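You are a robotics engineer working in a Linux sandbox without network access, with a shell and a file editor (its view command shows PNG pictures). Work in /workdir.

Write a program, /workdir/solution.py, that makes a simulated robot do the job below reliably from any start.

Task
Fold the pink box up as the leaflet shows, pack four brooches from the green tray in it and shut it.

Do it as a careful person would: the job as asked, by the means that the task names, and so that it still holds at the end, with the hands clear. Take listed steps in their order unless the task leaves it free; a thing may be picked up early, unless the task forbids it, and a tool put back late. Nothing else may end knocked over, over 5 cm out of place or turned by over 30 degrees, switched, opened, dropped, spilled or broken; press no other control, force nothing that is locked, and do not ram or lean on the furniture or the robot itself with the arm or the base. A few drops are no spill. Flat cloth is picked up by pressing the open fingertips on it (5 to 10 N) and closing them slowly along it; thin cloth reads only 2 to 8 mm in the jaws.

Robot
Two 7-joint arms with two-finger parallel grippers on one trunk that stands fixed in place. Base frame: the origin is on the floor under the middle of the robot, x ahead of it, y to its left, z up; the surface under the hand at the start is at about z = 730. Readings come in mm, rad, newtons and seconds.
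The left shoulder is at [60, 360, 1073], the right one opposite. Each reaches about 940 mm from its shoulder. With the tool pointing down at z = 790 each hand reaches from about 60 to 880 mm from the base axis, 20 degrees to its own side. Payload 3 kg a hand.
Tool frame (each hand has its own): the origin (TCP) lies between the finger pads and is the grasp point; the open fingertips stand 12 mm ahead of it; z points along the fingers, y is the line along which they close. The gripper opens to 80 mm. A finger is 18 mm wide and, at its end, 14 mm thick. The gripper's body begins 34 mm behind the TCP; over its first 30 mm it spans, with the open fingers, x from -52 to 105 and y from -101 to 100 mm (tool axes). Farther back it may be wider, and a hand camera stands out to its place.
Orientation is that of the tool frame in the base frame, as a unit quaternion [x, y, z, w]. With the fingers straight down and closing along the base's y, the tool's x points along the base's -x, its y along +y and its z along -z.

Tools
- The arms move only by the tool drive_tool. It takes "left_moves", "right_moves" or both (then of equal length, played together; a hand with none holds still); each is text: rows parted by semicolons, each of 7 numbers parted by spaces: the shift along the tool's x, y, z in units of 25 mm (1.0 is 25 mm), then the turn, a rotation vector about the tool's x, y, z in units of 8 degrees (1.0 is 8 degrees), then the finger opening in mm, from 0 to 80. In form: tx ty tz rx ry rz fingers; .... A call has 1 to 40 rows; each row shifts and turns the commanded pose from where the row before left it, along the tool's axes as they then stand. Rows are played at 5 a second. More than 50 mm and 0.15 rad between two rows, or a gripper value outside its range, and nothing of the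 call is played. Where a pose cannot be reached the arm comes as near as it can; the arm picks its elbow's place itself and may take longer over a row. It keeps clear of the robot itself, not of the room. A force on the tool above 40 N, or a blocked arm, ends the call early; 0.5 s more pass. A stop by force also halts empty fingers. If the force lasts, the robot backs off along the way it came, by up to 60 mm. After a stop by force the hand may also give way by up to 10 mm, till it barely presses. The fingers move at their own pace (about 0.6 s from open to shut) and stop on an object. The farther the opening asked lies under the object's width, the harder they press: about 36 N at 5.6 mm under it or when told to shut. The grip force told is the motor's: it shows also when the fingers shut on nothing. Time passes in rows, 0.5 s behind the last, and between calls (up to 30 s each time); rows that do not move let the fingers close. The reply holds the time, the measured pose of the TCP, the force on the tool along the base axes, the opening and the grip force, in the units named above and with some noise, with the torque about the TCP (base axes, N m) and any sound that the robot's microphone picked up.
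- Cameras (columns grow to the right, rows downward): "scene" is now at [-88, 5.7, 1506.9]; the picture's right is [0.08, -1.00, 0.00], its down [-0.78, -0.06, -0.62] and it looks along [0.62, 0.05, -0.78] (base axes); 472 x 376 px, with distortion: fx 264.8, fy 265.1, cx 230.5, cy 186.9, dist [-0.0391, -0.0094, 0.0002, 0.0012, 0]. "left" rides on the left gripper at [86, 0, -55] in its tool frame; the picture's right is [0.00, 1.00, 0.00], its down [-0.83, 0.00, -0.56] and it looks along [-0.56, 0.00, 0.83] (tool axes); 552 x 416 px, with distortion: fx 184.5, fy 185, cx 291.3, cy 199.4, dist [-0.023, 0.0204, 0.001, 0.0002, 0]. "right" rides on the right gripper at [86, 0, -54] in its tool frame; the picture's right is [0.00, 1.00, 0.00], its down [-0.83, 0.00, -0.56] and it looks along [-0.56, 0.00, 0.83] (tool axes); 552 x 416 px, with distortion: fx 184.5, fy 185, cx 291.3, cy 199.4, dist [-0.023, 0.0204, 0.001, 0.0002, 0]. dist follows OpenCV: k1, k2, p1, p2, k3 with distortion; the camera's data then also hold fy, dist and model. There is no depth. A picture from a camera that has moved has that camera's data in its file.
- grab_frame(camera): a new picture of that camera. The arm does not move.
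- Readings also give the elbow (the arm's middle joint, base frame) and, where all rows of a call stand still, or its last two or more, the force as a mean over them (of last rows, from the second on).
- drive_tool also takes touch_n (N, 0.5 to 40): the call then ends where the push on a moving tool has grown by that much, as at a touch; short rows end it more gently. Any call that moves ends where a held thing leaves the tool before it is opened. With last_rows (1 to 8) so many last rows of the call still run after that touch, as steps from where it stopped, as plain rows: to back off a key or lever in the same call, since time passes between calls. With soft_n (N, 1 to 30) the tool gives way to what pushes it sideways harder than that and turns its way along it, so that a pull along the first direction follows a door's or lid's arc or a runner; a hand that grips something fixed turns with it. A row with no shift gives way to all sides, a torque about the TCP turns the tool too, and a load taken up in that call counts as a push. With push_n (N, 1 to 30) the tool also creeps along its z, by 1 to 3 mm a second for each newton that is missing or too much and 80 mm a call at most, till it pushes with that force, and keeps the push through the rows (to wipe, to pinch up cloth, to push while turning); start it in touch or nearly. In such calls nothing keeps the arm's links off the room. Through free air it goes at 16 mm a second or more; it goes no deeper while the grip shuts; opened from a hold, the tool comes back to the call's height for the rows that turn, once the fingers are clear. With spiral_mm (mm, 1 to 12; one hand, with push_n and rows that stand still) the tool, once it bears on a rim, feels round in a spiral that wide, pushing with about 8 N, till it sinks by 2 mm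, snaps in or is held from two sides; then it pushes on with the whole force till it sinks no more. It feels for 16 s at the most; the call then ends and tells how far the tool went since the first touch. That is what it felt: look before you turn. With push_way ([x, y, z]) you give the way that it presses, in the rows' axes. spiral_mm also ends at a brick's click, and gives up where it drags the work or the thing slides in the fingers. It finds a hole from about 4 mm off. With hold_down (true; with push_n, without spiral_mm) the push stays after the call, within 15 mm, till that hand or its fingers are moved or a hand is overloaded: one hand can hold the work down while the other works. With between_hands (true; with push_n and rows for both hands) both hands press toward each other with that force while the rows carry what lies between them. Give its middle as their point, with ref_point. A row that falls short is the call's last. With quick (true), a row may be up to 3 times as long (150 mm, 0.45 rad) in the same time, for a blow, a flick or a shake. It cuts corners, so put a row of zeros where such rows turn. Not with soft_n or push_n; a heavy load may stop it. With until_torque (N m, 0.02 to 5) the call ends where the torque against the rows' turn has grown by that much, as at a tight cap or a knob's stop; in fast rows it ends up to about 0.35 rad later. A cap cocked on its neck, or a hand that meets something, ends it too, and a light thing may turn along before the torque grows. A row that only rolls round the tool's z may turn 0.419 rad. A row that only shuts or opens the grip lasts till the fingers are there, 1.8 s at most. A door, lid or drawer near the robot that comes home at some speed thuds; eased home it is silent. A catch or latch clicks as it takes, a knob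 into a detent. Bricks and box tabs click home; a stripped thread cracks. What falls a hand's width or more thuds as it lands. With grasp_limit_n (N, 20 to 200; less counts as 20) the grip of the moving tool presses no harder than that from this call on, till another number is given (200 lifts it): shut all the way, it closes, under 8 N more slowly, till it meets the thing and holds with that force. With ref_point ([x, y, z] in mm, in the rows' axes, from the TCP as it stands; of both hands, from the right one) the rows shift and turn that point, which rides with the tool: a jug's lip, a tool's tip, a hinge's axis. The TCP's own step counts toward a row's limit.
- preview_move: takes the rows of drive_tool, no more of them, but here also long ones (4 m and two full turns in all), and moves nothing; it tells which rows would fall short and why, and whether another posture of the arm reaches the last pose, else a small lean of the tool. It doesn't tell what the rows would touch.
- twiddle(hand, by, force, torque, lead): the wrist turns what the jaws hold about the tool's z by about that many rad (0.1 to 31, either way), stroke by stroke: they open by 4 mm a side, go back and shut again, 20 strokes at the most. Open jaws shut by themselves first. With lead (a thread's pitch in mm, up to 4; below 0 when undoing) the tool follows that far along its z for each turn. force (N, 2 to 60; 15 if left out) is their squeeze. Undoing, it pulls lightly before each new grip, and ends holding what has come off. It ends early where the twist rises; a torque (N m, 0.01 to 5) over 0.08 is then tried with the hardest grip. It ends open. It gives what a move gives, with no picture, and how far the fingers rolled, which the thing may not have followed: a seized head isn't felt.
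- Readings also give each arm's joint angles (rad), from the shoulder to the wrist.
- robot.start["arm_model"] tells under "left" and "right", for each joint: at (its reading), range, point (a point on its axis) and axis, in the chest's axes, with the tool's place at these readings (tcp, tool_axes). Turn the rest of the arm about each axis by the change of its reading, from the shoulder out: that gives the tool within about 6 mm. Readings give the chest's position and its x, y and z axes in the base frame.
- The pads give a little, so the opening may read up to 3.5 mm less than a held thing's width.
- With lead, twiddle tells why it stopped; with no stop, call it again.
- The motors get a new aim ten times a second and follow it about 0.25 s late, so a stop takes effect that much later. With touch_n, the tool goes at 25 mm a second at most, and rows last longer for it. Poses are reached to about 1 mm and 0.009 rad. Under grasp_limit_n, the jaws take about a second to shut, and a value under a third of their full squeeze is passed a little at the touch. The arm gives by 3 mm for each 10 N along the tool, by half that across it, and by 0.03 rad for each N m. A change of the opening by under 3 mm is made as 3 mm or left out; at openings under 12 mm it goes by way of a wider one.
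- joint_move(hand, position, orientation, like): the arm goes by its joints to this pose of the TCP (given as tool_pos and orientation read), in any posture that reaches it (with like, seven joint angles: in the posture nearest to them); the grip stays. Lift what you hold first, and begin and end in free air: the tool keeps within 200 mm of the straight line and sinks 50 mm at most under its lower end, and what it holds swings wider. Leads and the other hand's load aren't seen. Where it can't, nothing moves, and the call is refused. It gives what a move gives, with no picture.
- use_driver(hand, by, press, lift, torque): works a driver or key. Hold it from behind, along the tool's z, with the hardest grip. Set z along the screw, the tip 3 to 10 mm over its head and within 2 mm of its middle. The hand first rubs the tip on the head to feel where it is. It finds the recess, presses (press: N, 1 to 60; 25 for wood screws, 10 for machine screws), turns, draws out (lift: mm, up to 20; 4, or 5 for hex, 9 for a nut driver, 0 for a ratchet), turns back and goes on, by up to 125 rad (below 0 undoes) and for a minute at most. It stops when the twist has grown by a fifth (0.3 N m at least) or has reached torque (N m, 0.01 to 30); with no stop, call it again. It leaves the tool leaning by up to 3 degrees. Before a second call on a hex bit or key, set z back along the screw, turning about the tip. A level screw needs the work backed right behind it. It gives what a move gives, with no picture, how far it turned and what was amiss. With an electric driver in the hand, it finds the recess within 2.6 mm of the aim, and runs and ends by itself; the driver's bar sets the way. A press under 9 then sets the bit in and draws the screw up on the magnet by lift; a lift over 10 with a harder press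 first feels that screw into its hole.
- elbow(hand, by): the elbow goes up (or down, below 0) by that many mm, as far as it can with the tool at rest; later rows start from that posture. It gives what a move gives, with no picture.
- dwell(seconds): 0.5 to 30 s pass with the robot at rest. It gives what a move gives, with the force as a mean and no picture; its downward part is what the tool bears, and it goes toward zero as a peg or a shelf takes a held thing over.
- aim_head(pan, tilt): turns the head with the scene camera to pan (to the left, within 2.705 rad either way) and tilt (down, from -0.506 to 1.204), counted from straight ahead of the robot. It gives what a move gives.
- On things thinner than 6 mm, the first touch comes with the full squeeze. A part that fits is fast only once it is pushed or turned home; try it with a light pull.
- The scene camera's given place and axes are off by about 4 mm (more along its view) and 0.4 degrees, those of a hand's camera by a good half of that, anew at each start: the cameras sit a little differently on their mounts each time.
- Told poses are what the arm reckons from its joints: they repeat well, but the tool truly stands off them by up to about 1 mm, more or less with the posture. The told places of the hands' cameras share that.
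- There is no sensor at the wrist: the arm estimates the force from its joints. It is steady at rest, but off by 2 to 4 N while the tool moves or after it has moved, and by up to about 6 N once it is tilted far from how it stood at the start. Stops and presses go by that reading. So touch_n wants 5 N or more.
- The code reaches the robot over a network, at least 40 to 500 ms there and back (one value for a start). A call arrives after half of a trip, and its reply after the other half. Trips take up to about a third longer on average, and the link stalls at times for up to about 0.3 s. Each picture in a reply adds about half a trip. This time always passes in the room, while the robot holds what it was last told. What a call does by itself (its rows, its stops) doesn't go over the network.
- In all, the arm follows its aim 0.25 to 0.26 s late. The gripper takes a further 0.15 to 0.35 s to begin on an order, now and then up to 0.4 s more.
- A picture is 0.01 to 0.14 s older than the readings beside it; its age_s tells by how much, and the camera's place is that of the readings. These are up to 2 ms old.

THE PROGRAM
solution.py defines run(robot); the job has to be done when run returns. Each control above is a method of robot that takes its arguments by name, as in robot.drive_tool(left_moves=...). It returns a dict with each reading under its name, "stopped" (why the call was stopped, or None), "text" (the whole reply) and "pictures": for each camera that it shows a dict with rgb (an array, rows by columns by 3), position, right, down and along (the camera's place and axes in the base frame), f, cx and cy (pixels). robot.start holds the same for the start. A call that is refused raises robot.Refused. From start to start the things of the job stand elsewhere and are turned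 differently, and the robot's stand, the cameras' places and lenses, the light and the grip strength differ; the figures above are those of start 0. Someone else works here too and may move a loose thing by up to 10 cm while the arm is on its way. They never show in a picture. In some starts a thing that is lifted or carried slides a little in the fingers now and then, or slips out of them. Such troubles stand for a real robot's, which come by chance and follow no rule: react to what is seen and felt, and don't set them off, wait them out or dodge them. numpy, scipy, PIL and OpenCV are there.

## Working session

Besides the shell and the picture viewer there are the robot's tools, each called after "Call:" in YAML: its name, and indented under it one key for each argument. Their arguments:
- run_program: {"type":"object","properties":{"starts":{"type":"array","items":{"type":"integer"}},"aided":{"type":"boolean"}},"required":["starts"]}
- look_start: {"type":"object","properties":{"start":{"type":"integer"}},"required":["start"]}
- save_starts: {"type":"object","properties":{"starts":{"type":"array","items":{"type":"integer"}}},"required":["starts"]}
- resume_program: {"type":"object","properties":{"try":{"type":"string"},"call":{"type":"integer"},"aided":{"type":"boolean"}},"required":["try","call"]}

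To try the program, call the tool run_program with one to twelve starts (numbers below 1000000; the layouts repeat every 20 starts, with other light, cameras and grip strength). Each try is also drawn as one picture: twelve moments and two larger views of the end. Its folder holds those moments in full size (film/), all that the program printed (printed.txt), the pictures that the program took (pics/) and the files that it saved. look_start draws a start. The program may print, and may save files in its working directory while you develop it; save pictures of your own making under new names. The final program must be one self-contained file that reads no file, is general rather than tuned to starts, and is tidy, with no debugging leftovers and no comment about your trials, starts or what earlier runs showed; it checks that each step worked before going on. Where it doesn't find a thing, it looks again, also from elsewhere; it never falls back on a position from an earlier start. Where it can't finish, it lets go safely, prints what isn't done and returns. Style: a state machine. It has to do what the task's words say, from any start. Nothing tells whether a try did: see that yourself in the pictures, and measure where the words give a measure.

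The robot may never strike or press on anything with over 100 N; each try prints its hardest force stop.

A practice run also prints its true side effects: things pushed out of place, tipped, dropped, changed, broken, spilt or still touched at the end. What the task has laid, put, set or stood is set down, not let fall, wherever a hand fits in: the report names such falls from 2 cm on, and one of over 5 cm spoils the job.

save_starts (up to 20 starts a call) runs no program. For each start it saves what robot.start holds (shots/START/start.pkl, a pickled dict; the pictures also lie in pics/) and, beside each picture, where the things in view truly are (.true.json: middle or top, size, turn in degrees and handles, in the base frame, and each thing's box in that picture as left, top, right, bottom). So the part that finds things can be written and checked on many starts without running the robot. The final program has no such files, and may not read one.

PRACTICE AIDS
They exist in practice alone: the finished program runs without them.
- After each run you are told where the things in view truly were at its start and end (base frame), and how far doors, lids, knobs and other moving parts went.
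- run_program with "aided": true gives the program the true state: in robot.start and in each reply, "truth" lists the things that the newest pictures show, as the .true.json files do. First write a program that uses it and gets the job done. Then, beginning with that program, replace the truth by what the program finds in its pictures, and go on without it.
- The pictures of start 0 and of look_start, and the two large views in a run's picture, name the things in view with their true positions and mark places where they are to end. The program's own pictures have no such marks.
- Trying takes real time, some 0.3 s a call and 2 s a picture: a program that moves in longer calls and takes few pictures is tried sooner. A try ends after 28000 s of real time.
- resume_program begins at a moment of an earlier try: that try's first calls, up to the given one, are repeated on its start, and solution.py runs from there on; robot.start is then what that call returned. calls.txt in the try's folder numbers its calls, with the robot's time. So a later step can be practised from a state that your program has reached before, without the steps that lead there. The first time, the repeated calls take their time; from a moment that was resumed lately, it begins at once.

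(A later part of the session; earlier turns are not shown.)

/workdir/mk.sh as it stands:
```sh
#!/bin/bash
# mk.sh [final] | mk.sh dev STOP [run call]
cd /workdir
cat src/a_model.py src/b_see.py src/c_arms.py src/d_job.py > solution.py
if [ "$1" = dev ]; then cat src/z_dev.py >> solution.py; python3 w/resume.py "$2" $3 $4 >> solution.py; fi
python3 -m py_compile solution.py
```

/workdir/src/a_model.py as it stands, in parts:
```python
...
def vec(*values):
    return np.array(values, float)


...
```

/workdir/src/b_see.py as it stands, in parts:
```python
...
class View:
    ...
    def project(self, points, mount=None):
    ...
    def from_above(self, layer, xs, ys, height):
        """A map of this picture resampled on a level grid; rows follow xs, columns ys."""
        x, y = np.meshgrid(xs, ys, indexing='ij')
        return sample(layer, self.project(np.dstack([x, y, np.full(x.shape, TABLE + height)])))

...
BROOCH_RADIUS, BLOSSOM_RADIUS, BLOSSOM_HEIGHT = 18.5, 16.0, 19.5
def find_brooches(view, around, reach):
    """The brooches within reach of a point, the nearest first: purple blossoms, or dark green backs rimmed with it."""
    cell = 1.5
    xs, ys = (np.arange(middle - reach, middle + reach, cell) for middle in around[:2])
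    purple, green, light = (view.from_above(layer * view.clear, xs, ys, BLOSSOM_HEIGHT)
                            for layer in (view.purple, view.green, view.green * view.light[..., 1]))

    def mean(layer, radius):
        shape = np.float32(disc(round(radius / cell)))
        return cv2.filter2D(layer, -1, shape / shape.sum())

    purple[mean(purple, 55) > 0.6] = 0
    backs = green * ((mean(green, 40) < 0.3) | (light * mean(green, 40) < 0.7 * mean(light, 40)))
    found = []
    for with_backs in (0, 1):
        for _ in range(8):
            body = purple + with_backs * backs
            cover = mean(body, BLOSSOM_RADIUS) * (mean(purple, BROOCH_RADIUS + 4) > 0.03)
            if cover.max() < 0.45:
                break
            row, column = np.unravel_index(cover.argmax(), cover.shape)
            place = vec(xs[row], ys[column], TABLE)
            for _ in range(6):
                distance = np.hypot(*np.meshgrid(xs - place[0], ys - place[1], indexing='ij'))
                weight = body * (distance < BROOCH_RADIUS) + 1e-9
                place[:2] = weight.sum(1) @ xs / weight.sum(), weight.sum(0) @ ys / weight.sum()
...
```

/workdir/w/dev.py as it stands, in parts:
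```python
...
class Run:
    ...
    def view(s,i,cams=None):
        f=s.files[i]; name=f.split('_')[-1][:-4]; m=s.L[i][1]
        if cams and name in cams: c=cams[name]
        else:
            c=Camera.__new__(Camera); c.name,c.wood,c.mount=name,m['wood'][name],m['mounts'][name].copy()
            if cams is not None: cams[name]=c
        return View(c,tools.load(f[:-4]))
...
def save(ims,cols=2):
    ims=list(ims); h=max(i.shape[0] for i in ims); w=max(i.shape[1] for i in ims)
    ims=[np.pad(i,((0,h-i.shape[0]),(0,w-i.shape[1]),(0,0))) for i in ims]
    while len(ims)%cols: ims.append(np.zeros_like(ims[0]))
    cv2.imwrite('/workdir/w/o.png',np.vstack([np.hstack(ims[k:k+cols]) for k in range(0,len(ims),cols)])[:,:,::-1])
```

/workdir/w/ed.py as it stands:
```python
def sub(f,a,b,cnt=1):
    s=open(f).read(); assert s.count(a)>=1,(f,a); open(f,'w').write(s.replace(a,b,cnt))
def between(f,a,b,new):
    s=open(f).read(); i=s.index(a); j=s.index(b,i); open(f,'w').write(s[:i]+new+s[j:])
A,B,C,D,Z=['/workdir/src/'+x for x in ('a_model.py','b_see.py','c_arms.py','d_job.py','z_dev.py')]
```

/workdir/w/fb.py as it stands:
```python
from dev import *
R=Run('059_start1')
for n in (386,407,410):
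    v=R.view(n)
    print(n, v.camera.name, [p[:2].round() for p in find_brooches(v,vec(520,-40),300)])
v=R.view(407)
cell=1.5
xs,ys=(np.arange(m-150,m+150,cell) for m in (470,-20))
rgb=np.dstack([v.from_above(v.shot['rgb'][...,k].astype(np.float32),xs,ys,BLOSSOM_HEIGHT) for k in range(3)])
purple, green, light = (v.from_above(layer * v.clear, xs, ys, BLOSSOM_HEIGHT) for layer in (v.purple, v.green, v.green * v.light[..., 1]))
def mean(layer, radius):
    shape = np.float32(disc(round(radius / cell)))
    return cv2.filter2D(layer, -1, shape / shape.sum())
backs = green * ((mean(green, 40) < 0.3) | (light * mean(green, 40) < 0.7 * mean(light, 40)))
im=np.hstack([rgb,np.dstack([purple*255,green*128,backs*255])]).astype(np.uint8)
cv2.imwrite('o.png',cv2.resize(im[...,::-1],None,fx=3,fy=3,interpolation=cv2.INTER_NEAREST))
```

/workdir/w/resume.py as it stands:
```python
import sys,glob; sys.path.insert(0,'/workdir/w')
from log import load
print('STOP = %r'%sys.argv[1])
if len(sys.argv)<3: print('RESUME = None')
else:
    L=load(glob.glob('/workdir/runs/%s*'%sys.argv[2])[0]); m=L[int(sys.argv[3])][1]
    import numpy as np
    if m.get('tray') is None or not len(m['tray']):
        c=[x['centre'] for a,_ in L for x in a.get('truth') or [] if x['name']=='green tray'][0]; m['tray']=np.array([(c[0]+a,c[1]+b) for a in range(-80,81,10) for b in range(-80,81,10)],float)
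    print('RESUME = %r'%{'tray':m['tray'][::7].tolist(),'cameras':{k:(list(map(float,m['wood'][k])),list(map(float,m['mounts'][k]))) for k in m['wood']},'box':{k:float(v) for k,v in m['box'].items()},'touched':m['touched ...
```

View /workdir/w/o.png

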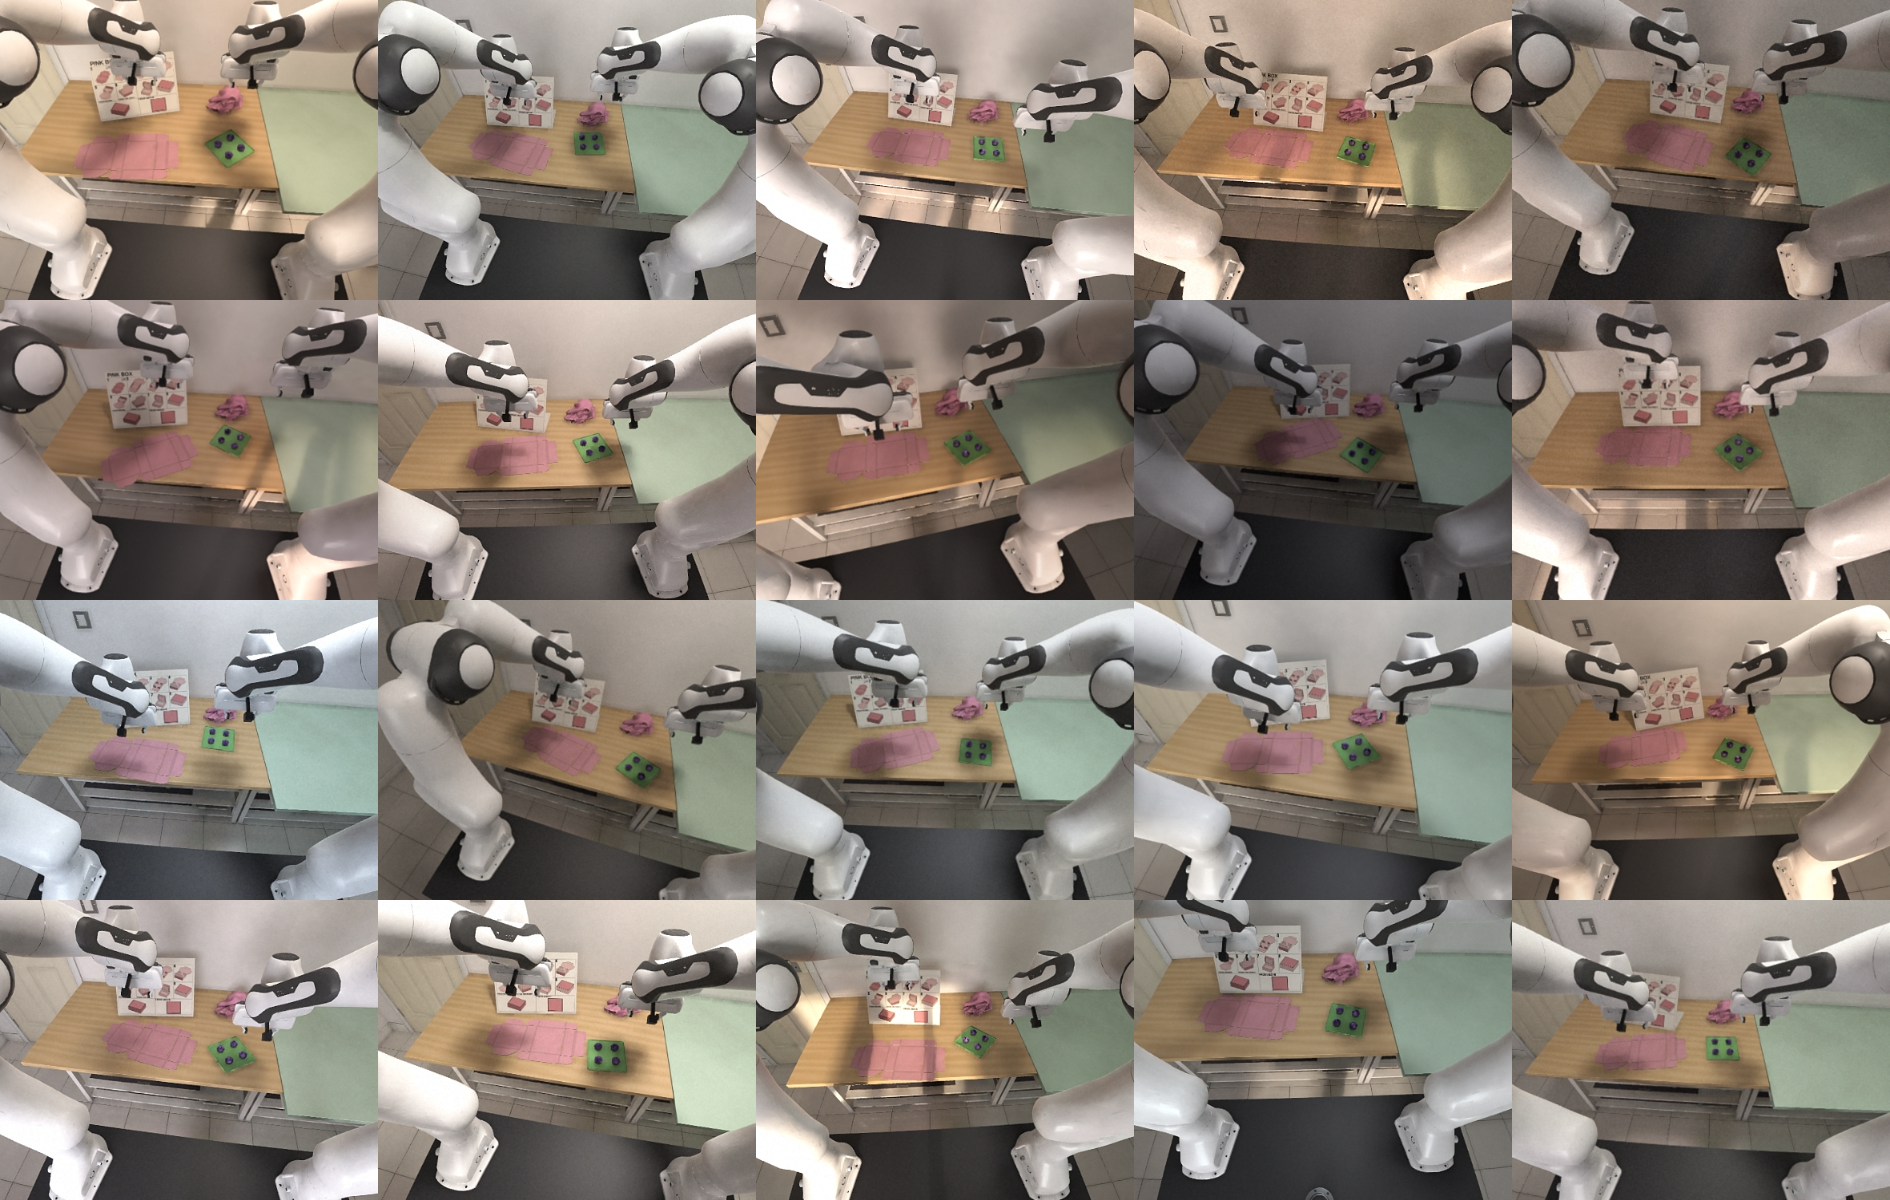

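```bash
cd /workdir/w; python3 - <<'EOF'
from ed import *
sub(B,"""    backs = green * ((mean(green, 40) < 0.3) | (light * mean(green, 40) < 0.7 * mean(light, 40)))
""","""    off_tray, rimmed = mean(green, 40) < 0.3, mean(purple, BROOCH_RADIUS + 4) > 0.02
    backs = green * (off_tray | (light * mean(green, 40) < 0.7 * mean(light, 40)))
""")
sub(B,"cover = mean(body, BLOSSOM_RADIUS) * (mean(purple, BROOCH_RADIUS + 4) > 0.03)","cover = mean(body, BLOSSOM_RADIUS) * (off_tray | rimmed)")
sub(B,'''"""The brooches within reach of a point, the nearest first: purple blossoms, or dark green backs rimmed with it."""''','''"""The brooches within reach of a point, the nearest first: purple blossoms, or their dark green backs."""''')
EOF
python3 fb.py
cat > fb2.py <<'EOF'
from dev import *
for r in ('059_start1','059_start14','059_start17'):
    R=Run(r)
    if r=='059_start1': R.d='/workdir/runs/059_start1'
    bad=0
    for i in R.grabs:
        v=R.view(i)
        T=[x for x in (R.L[i][0].get('truth') or []) if x['name'].startswith('brooch')]
        F=find_brooches(v,vec(520,0),300)
        for p in F:
            d=min([np.linalg.norm(p[:2]-np.array(x.get('centre',x.get('top')))[:2]) for x in T] or [999])
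            if d>25: print(r,i,v.camera.name,p[:2].round(),round(d))
EOF
python3 fb2.py | head -40
```

```text
386 right [array([452., -18.]), array([435.,  95.]), array([434., 149.])]
407 right [array([450., -16.]), array([398., -48.]), array([435.,  93.]), array([435., 147.])]
410 right [array([450., -16.]), array([393., -47.]), array([434.,  95.]), array([433., 149.])]
059_start1 0 scene [679.   2.] 36
059_start1 0 scene [ 688. -130.] 29
059_start1 41 right [553.  -5.] 50
059_start1 41 right [590.   0.] 41
059_start1 51 right [621.   3.] 54
059_start1 74 right [627.   4.] 51
059_start1 99 right [618.   3.] 52
059_start1 111 right [620.   4.] 54
059_start1 125 right [619.   4.] 53
059_start1 137 right [619.   4.] 53
059_start1 152 right [614.   3.] 50
059_start1 175 right [615.   3.] 51
059_start1 193 right [628.   4.] 51
059_start1 210 right [644.   6.] 43
059_start1 222 right [675.   1.] 34
059_start1 246 right [675.   1.] 34
059_start1 272 right [676.   1.] 34
059_start1 296 right [674.   1.] 33
059_start1 311 right [675.   1.] 34
059_start1 326 right [675.   1.] 35
059_start1 337 right [675.   1.] 35
059_start1 348 right [541.  -3.] 126
059_start1 356 right [675.  -0.] 34
059_start1 367 right [541.  -3.] 91
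059_start1 390 right [417. 174.] 30
059_start1 390 right [386. 213.] 80
059_start1 401 right [388. 212.] 78
059_start14 0 scene [ 676. -192.] 37
059_start14 21 right [ 563. -113.] 49
059_start14 31 right [ 563. -112.] 50
059_start14 283 right [ 568. -124.] 38
059_start14 308 right [572. -97.] 64
059_start14 308 right [ 609. -123.] 51
059_start14 315 right [574. -98.] 63
059_start14 315 right [ 607. -121.] 51
059_start14 334 right [ 525. -125.] 194
059_start17 0 scene [ 708. -225.] 32
059_start17 181 right [ 544. -170.] 72
059_start17 190 right [ 650. -167.] 33
059_start17 214 right [ 650. -167.] 33
```

```bash
cd /workdir/w; python3 - <<'EOF'
from ed import *
sub(B,"""    purple, green, light = (view.from_above(layer * view.clear, xs, ys, BLOSSOM_HEIGHT)
                            for layer in (view.purple, view.green, view.green * view.light[..., 1]))
""","""    purple, green, light, seen = (view.from_above(layer * view.clear, xs, ys, BLOSSOM_HEIGHT)
                                  for layer in (view.purple, view.green, view.green * view.light[..., 1], 1))
""")
sub(B,"""    off_tray, rimmed = mean(green, 40) < 0.3, mean(purple, BROOCH_RADIUS + 4) > 0.02
""","""    off_tray, rimmed = mean(green, 40) < 0.3, mean(purple, BROOCH_RADIUS + 4) > 0.03
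    alone = off_tray & (mean(seen, 25) > 0.99)
""")
sub(B,"(off_tray | rimmed)","(alone | rimmed)")
EOF
python3 fb.py; python3 fb2.py | head -40
cat > fb3.py <<'EOF'
from dev import *
R=Run('059_start1')
ims=[]
for i in (390,401,41,210):
    v=R.view(i); im=v.shot['rgb'].copy()
    for p in find_brooches(v,vec(520,0),300):
        cv2.circle(im,tuple(np.round(v.project(p+vec(0,0,19.5))).astype(int)),4,(255,255,0),1)
    ims.append(im)
save(ims)
EOF
python3 fb3.py
```

```text
386 right [array([452., -18.]), array([435.,  95.]), array([434., 149.])]
407 right [array([450., -16.]), array([398., -48.]), array([435.,  93.]), array([435., 147.])]
410 right [array([450., -16.]), array([393., -47.]), array([434.,  95.]), array([433., 149.])]
059_start1 0 scene [679.   2.] 36
059_start1 0 scene [ 688. -130.] 29
059_start1 222 right [675.   1.] 34
059_start1 246 right [675.   1.] 34
059_start1 272 right [676.   1.] 34
059_start1 296 right [674.   1.] 33
059_start1 311 right [675.   1.] 34
059_start1 326 right [675.   1.] 35
059_start1 337 right [675.   1.] 35
059_start1 356 right [675.  -0.] 34
059_start1 390 right [417. 174.] 30
059_start1 401 right [388. 212.] 78
059_start14 0 scene [ 676. -192.] 37
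059_start14 283 right [ 568. -124.] 38
059_start17 0 scene [ 708. -225.] 32
059_start17 190 right [ 650. -167.] 33
059_start17 214 right [ 650. -167.] 33
059_start17 239 right [ 651. -168.] 34
059_start17 264 right [ 650. -167.] 33
059_start17 279 right [ 651. -167.] 34
059_start17 298 right [ 653. -170.] 34
059_start17 317 right [ 652. -170.] 34
```

View /workdir/w/o.png

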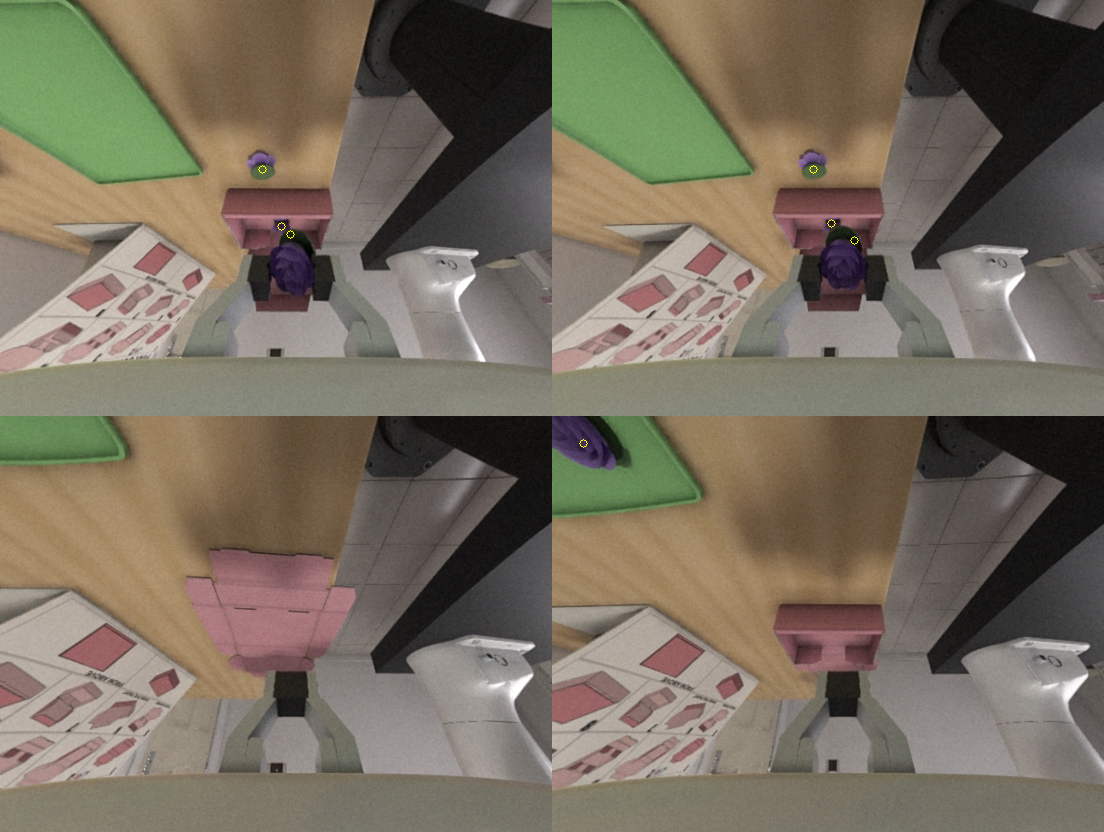

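```bash
cd /workdir; ./mk.sh dev ''; timeout 500 python3 w/fake.py 5 2>&1 | tail -15
```

```text
[267 t511] fold_flap m0.0 a0.95 at 437 92 y0.1 | fw 90/0 wt 90/0 iw 90/0 flap 4/0 fs 90/0 fw 89/0 fbe 89/0 ffe 90/0 ns 90/0 nw 89/0 nbe 89/0 nfe 90/0
[293 t563] raise_back_wall m0.0 a0.93 at 437 91 y0.0 | fw 90/0 wt 90/0 iw 90/0 flap 67/0 fs 90/0 fw 89/0 fbe 89/0 ffe 90/0 ns 90/0 nw 89/0 nbe 89/0 nfe 90/0
[308 t598] fetch_brooch 0 m0.0 a0.96 at 437 90 y-0.0 | fw 90/0 wt 90/0 iw 90/0 bw 35/0 lid 1/0 flap 67/0 fs 90/0 fw 89/0 fbe 89/0 ffe 90/0 ns 90/0 nw 89/0 nbe 89/0 nfe 90/0
[328 t631] fetch_brooch 1 m0.0 a0.96 at 437 88 y-0.1 | fw 90/0 wt 90/0 iw 90/0 bw 35/0 lid 1/0 flap 67/0 fs 90/0 fw 89/0 fbe 89/0 ffe 90/0 ns 90/0 nw 89/0 nbe 89/0 nfe 90/0
    packed [[-0.0, 37.0]]
[348 t664] fetch_brooch 2 m0.0 a0.96 at 436 87 y-0.1 | fw 90/0 wt 90/0 iw 90/0 bw 35/0 lid 1/0 flap 67/0 fs 90/0 fw 89/0 fbe 89/0 ffe 90/0 ns 90/0 nw 89/0 nbe 89/0 nfe 90/0
    packed [[-0.0, -17.0], [-0.0, 38.0]]
[368 t698] fetch_brooch 3 m0.0 a0.96 at 436 85 y-0.2 | fw 90/0 wt 90/0 iw 90/0 bw 35/0 lid 1/0 flap 67/0 fs 90/0 fw 89/0 fbe 89/0 ffe 90/0 ns 90/0 nw 89/0 nbe 89/0 nfe 90/0
    packed [[-0.0, -16.0], [0.0, 40.0], [43.0, 9.0]]
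[388 t731] shut_lid m0.0 a0.96 at 436 84 y-0.2 | fw 90/0 wt 90/0 iw 90/0 bw 35/0 lid 1/0 flap 67/0 fs 90/0 fw 89/0 fbe 89/0 ffe 90/0 ns 90/0 nw 89/0 nbe 89/0 nfe 90/0
    packed [[0.0, -14.0], [-0.0, 41.0], [43.0, 11.0], [-44.0, 9.0]]
The box is folded, packed and shut.
[406 t773] None m0.0 a0.86 at 436 85 y-0.2 | fw 90/0 wt 90/0 iw 90/0 bw 91/0 lid 100/0 flap 88/0 fs 90/0 fw 89/0 fbe 89/0 ffe 90/0 ns 90/0 nw 89/0 nbe 89/0 nfe 90/0
    packed [[0.0, -14.0], [-0.0, 41.0], [43.0, 11.0], [-44.0, 9.0]]
{'scene': array([0., 0., 0., 0., 0., 0.]), 'right': array([ 0. ,  0. ,  0.6, -0. , -0. , -0. ]), 'left': array([ 0.7,  0. ,  1.2, -0.1,  0.1,  0.1])} 338.0
```

Call:
run_program:
  starts: [13,1,3,0,4,7,10,16]
  aided: true

```text
start 13: the program ran to its end; ended at 405 s after 195 calls; force stops 1, the hardest at 40 N; side effects: none; picture: runs/060_start13/film.png
truly, at the start (base frame, mm): pink box middle [552.0, 282.0, 731.0], turned 9.0 degrees; brooch middle [594.0, -96.0, 746.0], turned 163.0 degrees; pink box inside top [552.0, 284.0, 733.0], turned 9.0 degrees; brooch middle [616.0, 7.0, 746.0], turned -157.0 degrees; brooch middle [553.0, -33.0, 746.0], turned 123.0 degrees; brooch middle [657.0, -56.0, 746.0], turned -117.0 degrees; pink box left side middle [447.0, 266.0, 731.0], turned to -0.0 degrees (shut 90.0, open 0.0); pink box left back ear middle [433.0, 360.0, 731.0], turned to 0.0 degrees (shut 90.0, open 0.0); pink box left front ear middle [463.0, 169.0, 731.0], turned to -0.0 degrees (shut 90.0, open 0.0); pink box back wall middle [537.0, 377.0, 731.0], turned to -0.0 degrees (shut 90.0, open 0.0); pink box front wall middle [567.0, 187.0, 731.0], turned to -0.0 degrees (shut 90.0, open 0.0); pink box wall top middle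 [572.0, 159.0, 731.0], turned to -0.0 degrees (shut 90.0, open 0.0); green tray middle [606.0, -44.0, 735.0], turned -57.0 degrees; pink box inner wall middle [576.0, 132.0, 731.0], turned to 0.0 degrees (shut 90.0, open 0.0); pink box left lid wing middle [428.0, 455.0, 731.0], turned to 0.0 degrees (shut 90.0, open 0.0); pink box right side middle [657.0, 299.0, 731.0], turned to -0.0 degrees (shut 90.0, open 0.0)
truly, at the end (base frame, mm): pink box middle [459.0, 384.0, 732.0], turned 3.0 degrees; brooch middle [594.0, -96.0, 746.0], turned 163.0 degrees; pink box inside top [459.0, 385.0, 733.0], turned 3.0 degrees; brooch middle [616.0, 7.0, 746.0], turned -157.0 degrees; brooch middle [553.0, -33.0, 746.0], turned 123.0 degrees; brooch middle [657.0, -56.0, 746.0], turned -117.0 degrees; pink box inner wall middle [466.0, 253.0, 785.0], turned to 0.7 degrees (shut 90.0, open 0.0); pink box wall top middle [465.0, 271.0, 764.0], turned to 10.0 degrees (shut 90.0, open 0.0); pink box left back ear middle [395.0, 449.0, 762.0], turned to 89.9 degrees (shut 90.0, open 0.0); pink box right back ear middle [513.0, 454.0, 760.0], turned to 91.6 degrees (shut 90.0, open 0.0); pink box left front ear middle [403.0, 304.0, 762.0], turned to 73.8 degrees (shut 90.0, open 0.0); pink box right side middle [544.0, 388.0, 756.0], turned to 81.9 degrees (shut 90.0, open 0.0); pink box front wall middle [464.0, 293.0, 747.0], turned to 37.7 degrees (shut 90.0, open 0.0); pink box left side middle [372.0, 379.0, 756.0], turned to 76.5 degrees (shut 90.0, open 0.0); pink box back wall middle [454.0, 480.0, 732.0], turned to -0.0 degrees (shut 90.0, open 0.0); pink box right front ear middle [519.0, 311.0, 760.0], turned to 76.0 degrees (shut 90.0, open 0.0)
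truly, parts that move: pink box left side turns from 90 (shut) to 0 (open) degrees: -0 at the start, -0 to 150.9 on the way, 76.5 at the end; pink box left back ear turns from 90 (shut) to 0 (open) degrees: 0 at the start, -42 to 172 on the way, 89.9 at the end; pink box left front ear turns from 90 (shut) to 0 (open) degrees: -0 at the start, -42.1 to 145.2 on the way, 73.8 at the end; pink box back wall turns from 90 (shut) to 0 (open) degrees: -0 at the start, -0.2 to 0.8 on the way, -0 at the end; pink box front wall turns from 90 (shut) to 0 (open) degrees: -0 at the start, -0.1 to 90.6 on the way, 37.7 at the end; pink box wall top turns from 90 (shut) to 0 (open) degrees: -0 at the start, -0.1 to 26.8 on the way, 10 at the end; pink box inner wall turns from 90 (shut) to 0 (open) degrees: 0 at the start, 0 to 12.4 on the way, 0.7 at the end; pink box left lid wing turns from 90 (shut) to 0 (open) degrees: 0 at the start, 0 to 0.3 on the way, 0.3 at the end
[12 t23] slide_blank m-1.0 a-1.00 true 552 282 y9 err 0.6 -2.0 0.9 |
[22 t40] slide_blank m0.0 a0.93 true 479 294 y3 err -0.8 -1.6 1.3 |
[32 t53] fold_side 1 m0.0 a0.92 true 462 295 y2 err -0.6 -1.9 0.4 |
[55 t102] fold_side -1 m0.0 a0.90 true 461 298 y3 err -0.6 -2.9 0.8 | fs 82/82 fbe -21/-22 ffe -23/-22
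[80 t155] fold_ear 1 -1 m0.0 a0.98 true 465 299 y1 err -0.5 -2.2 0.5 | fs 82/82 fbe -21/-22 ffe -23/-22 ns 83/82 nbe -21/-22 nfe -23/-22
[92 t179] fold_ear 1 1 m0.0 a0.94 true 465 298 y2 err -0.8 -3.0 0.6 | fs 82/83 fbe -21/-22 ffe 90/75 ns 83/82 nbe -21/-22 nfe -23/-22
[106 t207] fold_ear -1 -1 m0.0 a0.94 true 464 297 y2 err -0.3 -2.4 1.2 | fs 82/83 fbe 89/92 ffe 90/75 ns 83/82 nbe -21/-22 nfe -23/-22
[118 t230] fold_ear -1 1 m0.0 a0.92 true 464 298 y3 err 0.1 -2.2 1.2 | fs 82/83 fbe 89/92 ffe 90/75 ns 83/83 nbe -21/-22 nfe 78/74
[132 t258] lock_front m0.0 a0.90 true 463 299 y4 err 0.1 -2.1 0.8 | fs 82/83 fbe 89/92 ffe 90/74 ns 83/83 nbe 89/90 nfe 78/74
lock_front: the right hand fell short
[152 t298] slide_blank m0.0 a0.72 true 453 370 y9 err -0.5 -1.3 0.3 | fw 52/49 wt 9/11 iw 1/1 fs 82/83 fbe 89/92 ffe 90/81 ns 83/76 nbe 89/90 nfe 78/76
[166 t331] slide_blank m0.0 a0.76 true 459 381 y3 err 0.3 -3.5 0.7 | fw 52/38 wt 9/10 fs 82/82 fbe 89/92 ffe 90/76 ns 77/76 nbe 89/90 nfe 78/74
slide_blank: the box has been moved
[173 t348] slide_blank m0.0 a0.67 true 459 383 y3 err 0.3 -5.0 0.8 | fw 52/38 wt 9/10 fs 82/82 fbe 89/92 ffe 90/76 ns 77/76 nbe 89/90 nfe 78/74
slide_blank: the box has been moved
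[180 t364] slide_blank m0.0 a0.71 true 459 383 y3 err 0.4 -4.0 0.8 | fw 52/38 wt 9/10 fs 82/82 fbe 89/92 ffe 90/76 ns 77/76 nbe 89/90 nfe 78/74
slide_blank: the box has been moved
[187 t378] slide_blank m0.0 a0.69 true 459 384 y3 err 0.6 -5.2 0.9 | fw 52/38 wt 9/10 fs 82/82 fbe 89/92 ffe 90/76 ns 77/76 nbe 89/90 nfe 78/74
slide_blank: the box has been moved
[194 t395] slide_blank m0.0 a0.70 true 459 384 y3 err 0.3 -4.7 0.9 | fw 52/38 wt 9/10 fs 82/82 fbe 89/92 ffe 90/76 ns 77/76 nbe 89/90 nfe 78/74
Not done: the box is not folded up; only 0 of 4 brooches are packed; the lid is not shut
{'scene': array([0., 0., 0., 0., 0., 0.]), 'right': array([ 0.3,  2.7, -3.7, -0.4, -0.3,  0.8]), 'left': array([1.8, 2.3, 0.3, 0.1, 0.1, 1.2])} 334.0

start 1: the program ran to its end; ended at 474 s after 229 calls; force stops 3, the hardest at 42 N; side effects: brooch box flap is still touched; picture: runs/060_start1/film.png
truly, at the start (base frame, mm): pink box middle [528.0, 312.0, 731.0], turned -12.0 degrees; brooch middle [597.0, -114.0, 746.0], turned -174.0 degrees; pink box inside top [528.0, 313.0, 733.0], turned -12.0 degrees; brooch middle [664.0, -31.0, 746.0], turned -54.0 degrees; brooch middle [589.0, -40.0, 746.0], turned -94.0 degrees; brooch middle [672.0, -106.0, 746.0], turned -134.0 degrees; pink box right side middle [632.0, 290.0, 731.0], turned to -0.0 degrees (shut 90.0, open 0.0); pink box right back ear middle [651.0, 384.0, 731.0], turned to 0.0 degrees (shut 90.0, open 0.0); pink box right front ear middle [613.0, 195.0, 731.0], turned to -0.0 degrees (shut 90.0, open 0.0); box leaflet middle [823.0, 365.0, 863.0], turned -89.0 degrees; pink box front wall middle [509.0, 217.0, 731.0], turned to -0.0 degrees (shut 90.0, open 0.0); pink box back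 wall middle [547.0, 406.0, 731.0], turned to -0.0 degrees (shut 90.0, open 0.0); green tray middle [631.0, -73.0, 735.0], turned 6.0 degrees; pink box wall top middle [503.0, 190.0, 731.0], turned to -0.0 degrees (shut 90.0, open 0.0); pink box inner wall middle [498.0, 163.0, 731.0], turned to 0.0 degrees (shut 90.0, open 0.0); pink box left side middle [424.0, 333.0, 731.0], turned to -0.0 degrees (shut 90.0, open 0.0)
truly, at the end (base frame, mm): pink box middle [425.0, -281.0, 750.0], turned 76.0 degrees; brooch middle [597.0, -114.0, 746.0], turned -174.0 degrees; pink box inside top [424.0, -281.0, 752.0], turned 76.0 degrees; brooch middle [664.0, -31.0, 746.0], turned -54.0 degrees; brooch middle [589.0, -40.0, 746.0], turned -94.0 degrees; brooch middle [672.0, -106.0, 746.0], turned -134.0 degrees; pink box right back ear middle [381.0, -212.0, 793.0], turned to 89.1 degrees (shut 90.0, open 0.0); pink box wall top middle [531.0, -308.0, 763.0], turned to 48.2 degrees (shut 90.0, open 0.0); pink box inner wall middle [511.0, -303.0, 779.0], turned to 65.9 degrees (shut 90.0, open 0.0); pink box left front ear middle [486.0, -353.0, 758.0], turned to 82.8 degrees (shut 90.0, open 0.0); pink box right lid wing middle [282.0, -146.0, 736.0], turned to 0.2 degrees (shut 90.0, open 0.0); pink box right side middle [452.0, -201.0, 773.0], turned to 84.6 degrees (shut 90.0, open 0.0); pink box back wall middle [342.0, -260.0, 750.0], turned to -62.5 degrees (shut 90.0, open 0.0); pink box left back ear middle [353.0, -321.0, 793.0], turned to 88.4 degrees (shut 90.0, open 0.0); pink box lid middle [262.0, -239.0, 736.0], turned to 51.3 degrees (shut 90.0, open 0.0); pink box left side middle [410.0, -364.0, 773.0], turned to 84.6 degrees (shut 90.0, open 0.0)
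truly, parts that move: pink box right side turns from 90 (shut) to 0 (open) degrees: -0 at the start, -0 to 150.2 on the way, 84.6 at the end; pink box right back ear turns from 90 (shut) to 0 (open) degrees: 0 at the start, -39.5 to 172 on the way, 89.1 at the end; pink box right front ear turns from 90 (shut) to 0 (open) degrees: -0 at the start, -39.5 to 145.1 on the way, 82.8 at the end; pink box front wall turns from 90 (shut) to 0 (open) degrees: -0 at the start, -0 to 90.5 on the way, 50.2 at the end; pink box back wall turns from 90 (shut) to 0 (open) degrees: -0 at the start, -135 to 1.3 on the way, -62.5 at the end; pink box wall top turns from 90 (shut) to 0 (open) degrees: -0 at the start, -0.1 to 97.6 on the way, 48.2 at the end; pink box inner wall turns from 90 (shut) to 0 (open) degrees: 0 at the start, 0 to 122 on the way, 65.9 at the end; pink box left side turns from 90 (shut) to 0 (open) degrees: -0 at the start, -0 to 152.1 on the way, 84.6 at the end
[12 t22] slide_blank m-1.0 a-1.00 true 528 312 y-12 err -0.8 -1.4 0.7 |
[22 t37] slide_blank m0.0 a0.94 true 479 313 y-6 err -0.7 -1.3 0.4 |
[32 t50] slide_blank m0.0 a0.93 true 466 276 y-4 err -0.5 -1.4 0.5 |
[42 t61] fold_side 1 m0.0 a0.92 true 459 256 y-2 err -0.0 -2.0 0.1 |
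[66 t108] fold_side -1 m0.0 a0.90 true 457 258 y0 err -0.7 -2.0 -0.1 | fs 82/82 fbe -20/-20 ffe -21/-20
[91 t158] fold_ear 1 -1 m0.0 a0.96 true 461 259 y-2 err -0.7 -1.4 0.4 | fs 82/82 fbe -20/-20 ffe -21/-20 ns 83/82 nbe -23/-24 nfe -25/-24
[103 t181] fold_ear 1 1 m0.0 a0.91 true 460 259 y-2 err 0.0 -1.6 0.5 | fs 82/82 fbe -20/-20 ffe 83/74 ns 83/82 nbe -23/-24 nfe -25/-24
[117 t206] fold_ear -1 -1 m0.0 a0.92 true 460 258 y-1 err -1.1 -1.0 -0.3 | fs 82/83 fbe 89/91 ffe 83/74 ns 83/82 nbe -23/-24 nfe -25/-24
[129 t228] fold_ear -1 1 m0.0 a0.90 true 458 259 y-1 err 0.2 -1.5 -0.2 | fs 82/83 fbe 89/91 ffe 83/73 ns 83/83 nbe -23/-24 nfe 79/74
[143 t254] lock_front m0.0 a0.92 true 458 259 y-1 err -0.4 -1.3 -0.1 | fs 82/82 fbe 89/91 ffe 83/73 ns 83/83 nbe 89/90 nfe 79/74
   roll opening 9.0
[170 t304] slide_box m0.0 a0.90 true 456 256 y-1 err 0.2 0.7 0.1 | fw 90/89 wt 90/72 iw 90/102 fs 90/88 fbe 89/90 ffe 90/90 ns 90/88 nbe 89/89 nfe 90/90
assess: the box is not where it was
assess: the left hand fell short
assess: the left hand fell short
assess: the left hand fell short
assess: the left hand fell short
assess: the left hand fell short
assess: the left hand fell short
Not done: the box is not folded up; only 0 of 4 brooches are packed; the lid is not shut
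{'scene': array([0., 0., 0., 0., 0., 0.]), 'right': array([ 0.7,  0. , -0.2, -0. ,  0. ,  0.2]), 'left': array([1.6, 0.4, 2.9, 0.1, 0.2, 0.1])} 330.0

start 3: the program ran to its end; ended at 114 s after 41 calls; force stops 0; side effects: none; picture: runs/060_start3/film.png
truly, at the start (base frame, mm): pink box middle [651.0, 265.0, 731.0], turned -7.0 degrees; brooch middle [599.0, -172.0, 746.0], turned 101.0 degrees; pink box inside top [651.0, 267.0, 733.0], turned -7.0 degrees; brooch middle [695.0, -126.0, 746.0], turned -19.0 degrees; brooch middle [624.0, -101.0, 746.0], turned 21.0 degrees; brooch middle [670.0, -196.0, 746.0], turned 61.0 degrees; green tray middle [647.0, -149.0, 735.0], turned 161.0 degrees; pink box left back ear middle [558.0, 374.0, 731.0], turned to 0.0 degrees (shut 90.0, open 0.0); pink box back wall middle [663.0, 361.0, 731.0], turned to -0.0 degrees (shut 90.0, open 0.0); pink box left side middle [546.0, 279.0, 731.0], turned to -0.0 degrees (shut 90.0, open 0.0); pink box left lid wing middle [580.0, 466.0, 731.0], turned to 0.0 degrees (shut 90.0, open 0.0); pink box lid middle [674.0, 451.0, 731.0], turned to 0.0 degrees (shut 90.0, open 0.0); pink box right back ear middle [768.0, 347.0, 731.0], turned to 0.0 degrees (shut 90.0, open 0.0); pink box left front ear middle [534.0, 182.0, 731.0], turned to -0.0 degrees (shut 90.0, open 0.0); pink box right lid wing middle [770.0, 442.0, 731.0], turned to 0.0 degrees (shut 90.0, open 0.0); pink box right side middle [757.0, 252.0, 731.0], turned to -0.0 degrees (shut 90.0, open 0.0)
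truly, at the end (base frame, mm): pink box middle [651.0, 265.0, 731.0], turned -7.0 degrees; brooch middle [599.0, -172.0, 746.0], turned 101.0 degrees; pink box inside top [651.0, 267.0, 733.0], turned -7.0 degrees; brooch middle [695.0, -126.0, 746.0], turned -19.0 degrees; brooch middle [624.0, -101.0, 746.0], turned 21.0 degrees; brooch middle [670.0, -196.0, 746.0], turned 61.0 degrees; pink box front wall middle [639.0, 170.0, 731.0], turned to -0.0 degrees (shut 90.0, open 0.0); pink box wall top middle [636.0, 142.0, 731.0], turned to -0.0 degrees (shut 90.0, open 0.0); pink box inner wall middle [632.0, 115.0, 731.0], turned to 0.0 degrees (shut 90.0, open 0.0); pink box lid flap middle [685.0, 537.0, 731.0], turned to 0.0 degrees (shut 90.0, open 0.0); pink box left front ear middle [534.0, 182.0, 731.0], turned to -0.0 degrees (shut 90.0, open 0.0); pink box left side middle [546.0, 279.0, 731.0], turned to -0.0 degrees (shut 90.0, open 0.0); pink box right front ear middle [744.0, 156.0, 731.0], turned to -0.0 degrees (shut 90.0, open 0.0); pink box right side middle [757.0, 252.0, 731.0], turned to -0.0 degrees (shut 90.0, open 0.0); pink box lid middle [674.0, 451.0, 731.0], turned to 0.0 degrees (shut 90.0, open 0.0); pink box back wall middle [663.0, 361.0, 731.0], turned to -0.0 degrees (shut 90.0, open 0.0)
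truly, parts that move: pink box left back ear turns from 90 (shut) to 0 (open) degrees: 0 at the start, 0 to 0 on the way, 0 at the end; pink box back wall turns from 90 (shut) to 0 (open) degrees: -0 at the start, -0 to -0 on the way, -0 at the end; pink box left side turns from 90 (shut) to 0 (open) degrees: -0 at the start, -0 to -0 on the way, -0 at the end; pink box left lid wing turns from 90 (shut) to 0 (open) degrees: 0 at the start, 0 to 0 on the way, 0 at the end; pink box lid turns from 90 (shut) to 0 (open) degrees: 0 at the start, 0 to 0 on the way, 0 at the end; pink box right back ear turns from 90 (shut) to 0 (open) degrees: 0 at the start, 0 to 0 on the way, 0 at the end; pink box left front ear turns from 90 (shut) to 0 (open) degrees: -0 at the start, -0 to -0 on the way, -0 at the end; pink box right lid wing turns from 90 (shut) to 0 (open) degrees: 0 at the start, 0 to 0 on the way, 0 at the end
calibrate: the right hand fell short
calibrate: the right hand fell short
calibrate: the right hand fell short
calibrate: the right hand fell short
calibrate: the right hand fell short
calibrate: the right hand fell short
calibrate: the right hand fell short
Not done: the box is not folded up; only 0 of 4 brooches are packed; the lid is not shut
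{'scene': array([0., 0., 0., 0., 0., 0.]), 'right': array([0., 0., 0., 0., 0., 0.]), 'left': array([0., 0., 0., 0., 0., 0.])} 426.0

start 0: the program ran to its end; ended at 711 s after 356 calls; force stops 1, the hardest at 40 N; side effects: none; picture: runs/060_start0/film.png
truly, at the start (base frame, mm): pink box middle [476.0, 255.0, 731.0], turned 5.0 degrees; brooch middle [493.0, -148.0, 746.0], turned 128.0 degrees; pink box inside top [476.0, 257.0, 733.0], turned 5.0 degrees; brooch middle [552.0, -103.0, 746.0], turned -152.0 degrees; brooch middle [539.0, -208.0, 746.0], turned 168.0 degrees; brooch middle [599.0, -162.0, 746.0], turned -112.0 degrees; pink box right side middle [582.0, 265.0, 731.0], turned to -0.0 degrees (shut 90.0, open 0.0); green tray middle [546.0, -155.0, 735.0], turned -52.0 degrees; pink box right front ear middle [591.0, 168.0, 731.0], turned to -0.0 degrees (shut 90.0, open 0.0); box leaflet middle [824.0, 328.0, 863.0], turned -75.0 degrees; pink box right back ear middle [573.0, 360.0, 731.0], turned to 0.0 degrees (shut 90.0, open 0.0); pink box front wall middle [485.0, 159.0, 731.0], turned to -0.0 degrees (shut 90.0, open 0.0); pink box wall top middle [487.0, 132.0, 731.0], turned to -0.0 degrees (shut 90.0, open 0.0); pink box inner wall middle [490.0, 104.0, 731.0], turned to -0.0 degrees (shut 90.0, open 0.0); pink box back wall middle [467.0, 351.0, 731.0], turned to -0.0 degrees (shut 90.0, open 0.0); pink t-shirt middle [876.0, -159.0, 762.0], its own corners (two of the hem, then the upper outer ends) [[955.0, -155.0, 731.0], [883.0, -163.0, 731.0], [827.0, -61.0, 731.0], [931.0, -236.0, 731.0]], the middle of its top edge [792.0, -137.0, 735.0], 21% lying open
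truly, at the end (base frame, mm): pink box lid middle [440.0, 97.0, 779.0], turned to 94.1 degrees (shut 90.0, open 0.0); pink box wall top middle [439.0, 22.0, 781.0], turned to 84.8 degrees (shut 90.0, open 0.0); pink box front wall middle [439.0, 18.0, 756.0], turned to 89.4 degrees (shut 90.0, open 0.0); pink box back wall middle [441.0, 163.0, 756.0], turned to 87.5 degrees (shut 90.0, open 0.0); pink box inner wall middle [439.0, 25.0, 757.0], turned to 94.4 degrees (shut 90.0, open 0.0); pink box lid flap middle [439.0, 30.0, 757.0], turned to 85.6 degrees (shut 90.0, open 0.0); pink box left lid wing middle [363.0, 96.0, 760.0], turned to 89.4 degrees (shut 90.0, open 0.0); green tray middle [546.0, -155.0, 735.0], turned -52.0 degrees; pink box left side middle [358.0, 91.0, 756.0], turned to 89.6 degrees (shut 90.0, open 0.0); pink box right side middle [521.0, 89.0, 756.0], turned to 89.7 degrees (shut 90.0, open 0.0); box leaflet middle [824.0, 328.0, 863.0], turned -75.0 degrees
truly, parts that move: pink box right side turns from 90 (shut) to 0 (open) degrees: -0 at the start, -0 to 149.8 on the way, 89.7 at the end; pink box right front ear turns from 90 (shut) to 0 (open) degrees: -0 at the start, -37.7 to 147.8 on the way, 89.6 at the end; pink box right back ear turns from 90 (shut) to 0 (open) degrees: 0 at the start, -37.6 to 172 on the way, 89.6 at the end; pink box front wall turns from 90 (shut) to 0 (open) degrees: -0 at the start, -0 to 90.5 on the way, 89.4 at the end; pink box wall top turns from 90 (shut) to 0 (open) degrees: -0 at the start, -0.1 to 98.2 on the way, 84.8 at the end; pink box inner wall turns from 90 (shut) to 0 (open) degrees: -0 at the start, -0 to 107.7 on the way, 94.4 at the end; pink box back wall turns from 90 (shut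) to 0 (open) degrees: -0 at the start, -0.2 to 90.5 on the way, 87.5 at the end; pink box lid flap turns from 90 (shut) to 0 (open) degrees: 0 at the start, 0 to 139.5 on the way, 85.6 at the end
oll opening 9.0
[155 t314] slide_box m0.0 a0.89 true 463 205 y2 err -0.1 -0.4 0.1 | fw 90/90 wt 90/81 iw 90/98 fs 90/89 fbe 89/91 ffe 90/90 ns 90/89 nbe 89/90 nfe 90/90
[167 t336] fold_wing 1 m0.0 a0.88 true 439 90 y0 err -0.3 -0.1 0.3 | fw 90/90 wt 90/81 iw 90/98 fs 90/89 fbe 89/91 ffe 90/90 ns 90/89 nbe 89/90 nfe 90/90
[192 t384] fold_wing -1 m0.0 a0.88 true 440 92 y1 err -0.7 -0.6 -0.1 | fw 90/90 wt 90/81 iw 90/98 fs 90/89 fw 89/89 fbe 89/91 ffe 90/90 ns 90/89 nbe 89/90 nfe 90/90
[218 t432] fold_flap m0.0 a0.93 true 440 92 y0 err -0.3 -0.4 0.0 | fw 90/90 wt 90/81 iw 90/98 fs 90/89 fw 89/89 fbe 89/91 ffe 90/90 ns 90/89 nw 89/90 nbe 89/90 nfe 90/90
[241 t482] raise_back_wall m0.0 a0.93 true 440 92 y0 err -0.3 0.1 -0.3 | fw 90/90 wt 90/81 iw 90/98 flap 73/71 fs 90/89 fw 89/89 fbe 89/91 ffe 90/90 ns 90/89 nw 89/90 nbe 89/90 nfe 90/90
[256 t519] fetch_brooch 0 m0.0 a0.93 true 439 93 y0 err 0.3 -1.2 -0.1 | fw 90/90 wt 90/81 iw 90/98 bw 37/90 lid -2/0 flap 73/71 fs 90/89 fw 89/89 fbe 89/91 ffe 90/90 ns 90/89 nw 89/89 nbe 89/90 nfe 90/90
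[278 t558] fetch_brooch 1 m0.0 a0.92 true 439 93 y0 err 0.1 -1.0 -0.0 | fw 90/90 wt 90/81 iw 90/98 bw 37/35 lid -2/0 flap 73/71 fs 90/89 fw 89/89 fbe 89/91 ffe 90/90 ns 90/89 nw 89/89 nbe 89/90 nfe 90/90
    packed [[0.0, 34.0]]
[298 t593] fetch_brooch 2 m0.0 a0.92 true 439 93 y0 err 0.1 -0.8 -0.1 | fw 90/90 wt 90/81 iw 90/98 bw 37/35 lid -2/0 flap 73/71 fs 90/89 fw 89/89 fbe 89/91 ffe 90/90 ns 90/89 nw 89/89 nbe 89/90 nfe 90/90
    packed [[-1.0, -23.0], [0.0, 34.0]]
[318 t629] fetch_brooch 3 m0.0 a0.90 true 439 93 y0 err -0.1 -0.8 -0.0 | fw 90/90 wt 90/81 iw 90/98 bw 37/35 lid -2/0 flap 73/71 fs 90/89 fw 89/89 fbe 89/91 ffe 90/90 ns 90/89 nw 89/89 nbe 89/90 nfe 90/90
    packed [[-1.0, -23.0], [0.0, 34.0], [43.0, 6.0]]
[338 t666] shut_lid m0.0 a0.92 true 440 93 y0 err -0.7 -0.7 0.0 | fw 90/90 wt 90/81 iw 90/98 bw 37/35 lid -2/0 flap 73/71 fs 90/89 fw 89/89 fbe 89/91 ffe 90/90 ns 90/89 nw 89/89 nbe 89/90 nfe 90/90
    packed [[-0.0, -23.0], [0.0, 34.0], [43.0, 6.0], [-44.0, 6.0]]
The box is folded, packed and shut.
[356 t710] None m0.0 a0.93 true 440 90 y-1 err -0.9 -0.1 0.2 | fw 90/89 wt 90/85 iw 90/94 bw 88/88 lid 89/94 flap 88/86 fs 90/90 fw 89/89 fbe 89/90 ffe 90/90 ns 90/90 nw 89/89 nbe 89/90 nfe 90/90
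    packed [[-0.0, -23.0], [0.0, 34.0], [43.0, 6.0], [-44.0, 6.0]]
{'scene': array([0., 0., 0., 0., 0., 0.]), 'right': array([ 1.7,  1.9,  3.4, -0. , -0.1,  0.5]), 'left': array([ 4.7, -1. , -4. ,  0.2,  0.3,  0.2])} 338.0

start 4: the program ran to its end; ended at 646 s after 356 calls; force stops 1, the hardest at 46 N; side effects: none; picture: runs/060_start4/film.png
truly, at the start (base frame, mm): pink box middle [501.0, 179.0, 731.0], turned -13.0 degrees; brooch middle [467.0, -130.0, 746.0], turned 55.0 degrees; pink box inside top [501.0, 180.0, 733.0], turned -13.0 degrees; brooch middle [528.0, -174.0, 746.0], turned 135.0 degrees; brooch middle [484.0, -235.0, 746.0], turned 175.0 degrees; brooch middle [424.0, -191.0, 746.0], turned 95.0 degrees; pink box right side middle [605.0, 155.0, 731.0], turned to -0.0 degrees (shut 90.0, open 0.0); green tray middle [476.0, -183.0, 735.0], turned -125.0 degrees; box leaflet middle [799.0, 162.0, 863.0], turned -95.0 degrees; pink box right front ear middle [583.0, 60.0, 731.0], turned to -0.0 degrees (shut 90.0, open 0.0); pink box right back ear middle [625.0, 249.0, 731.0], turned to 0.0 degrees (shut 90.0, open 0.0); pink box front wall middle [480.0, 85.0, 731.0], turned to -0.0 degrees (shut 90.0, open 0.0); pink box back wall middle [522.0, 272.0, 731.0], turned to -0.0 degrees (shut 90.0, open 0.0); pink box wall top middle [474.0, 57.0, 731.0], turned to -0.0 degrees (shut 90.0, open 0.0); pink box inner wall middle [468.0, 31.0, 731.0], turned to 0.0 degrees (shut 90.0, open 0.0); pink box left side middle [397.0, 202.0, 731.0], turned to -0.0 degrees (shut 90.0, open 0.0)
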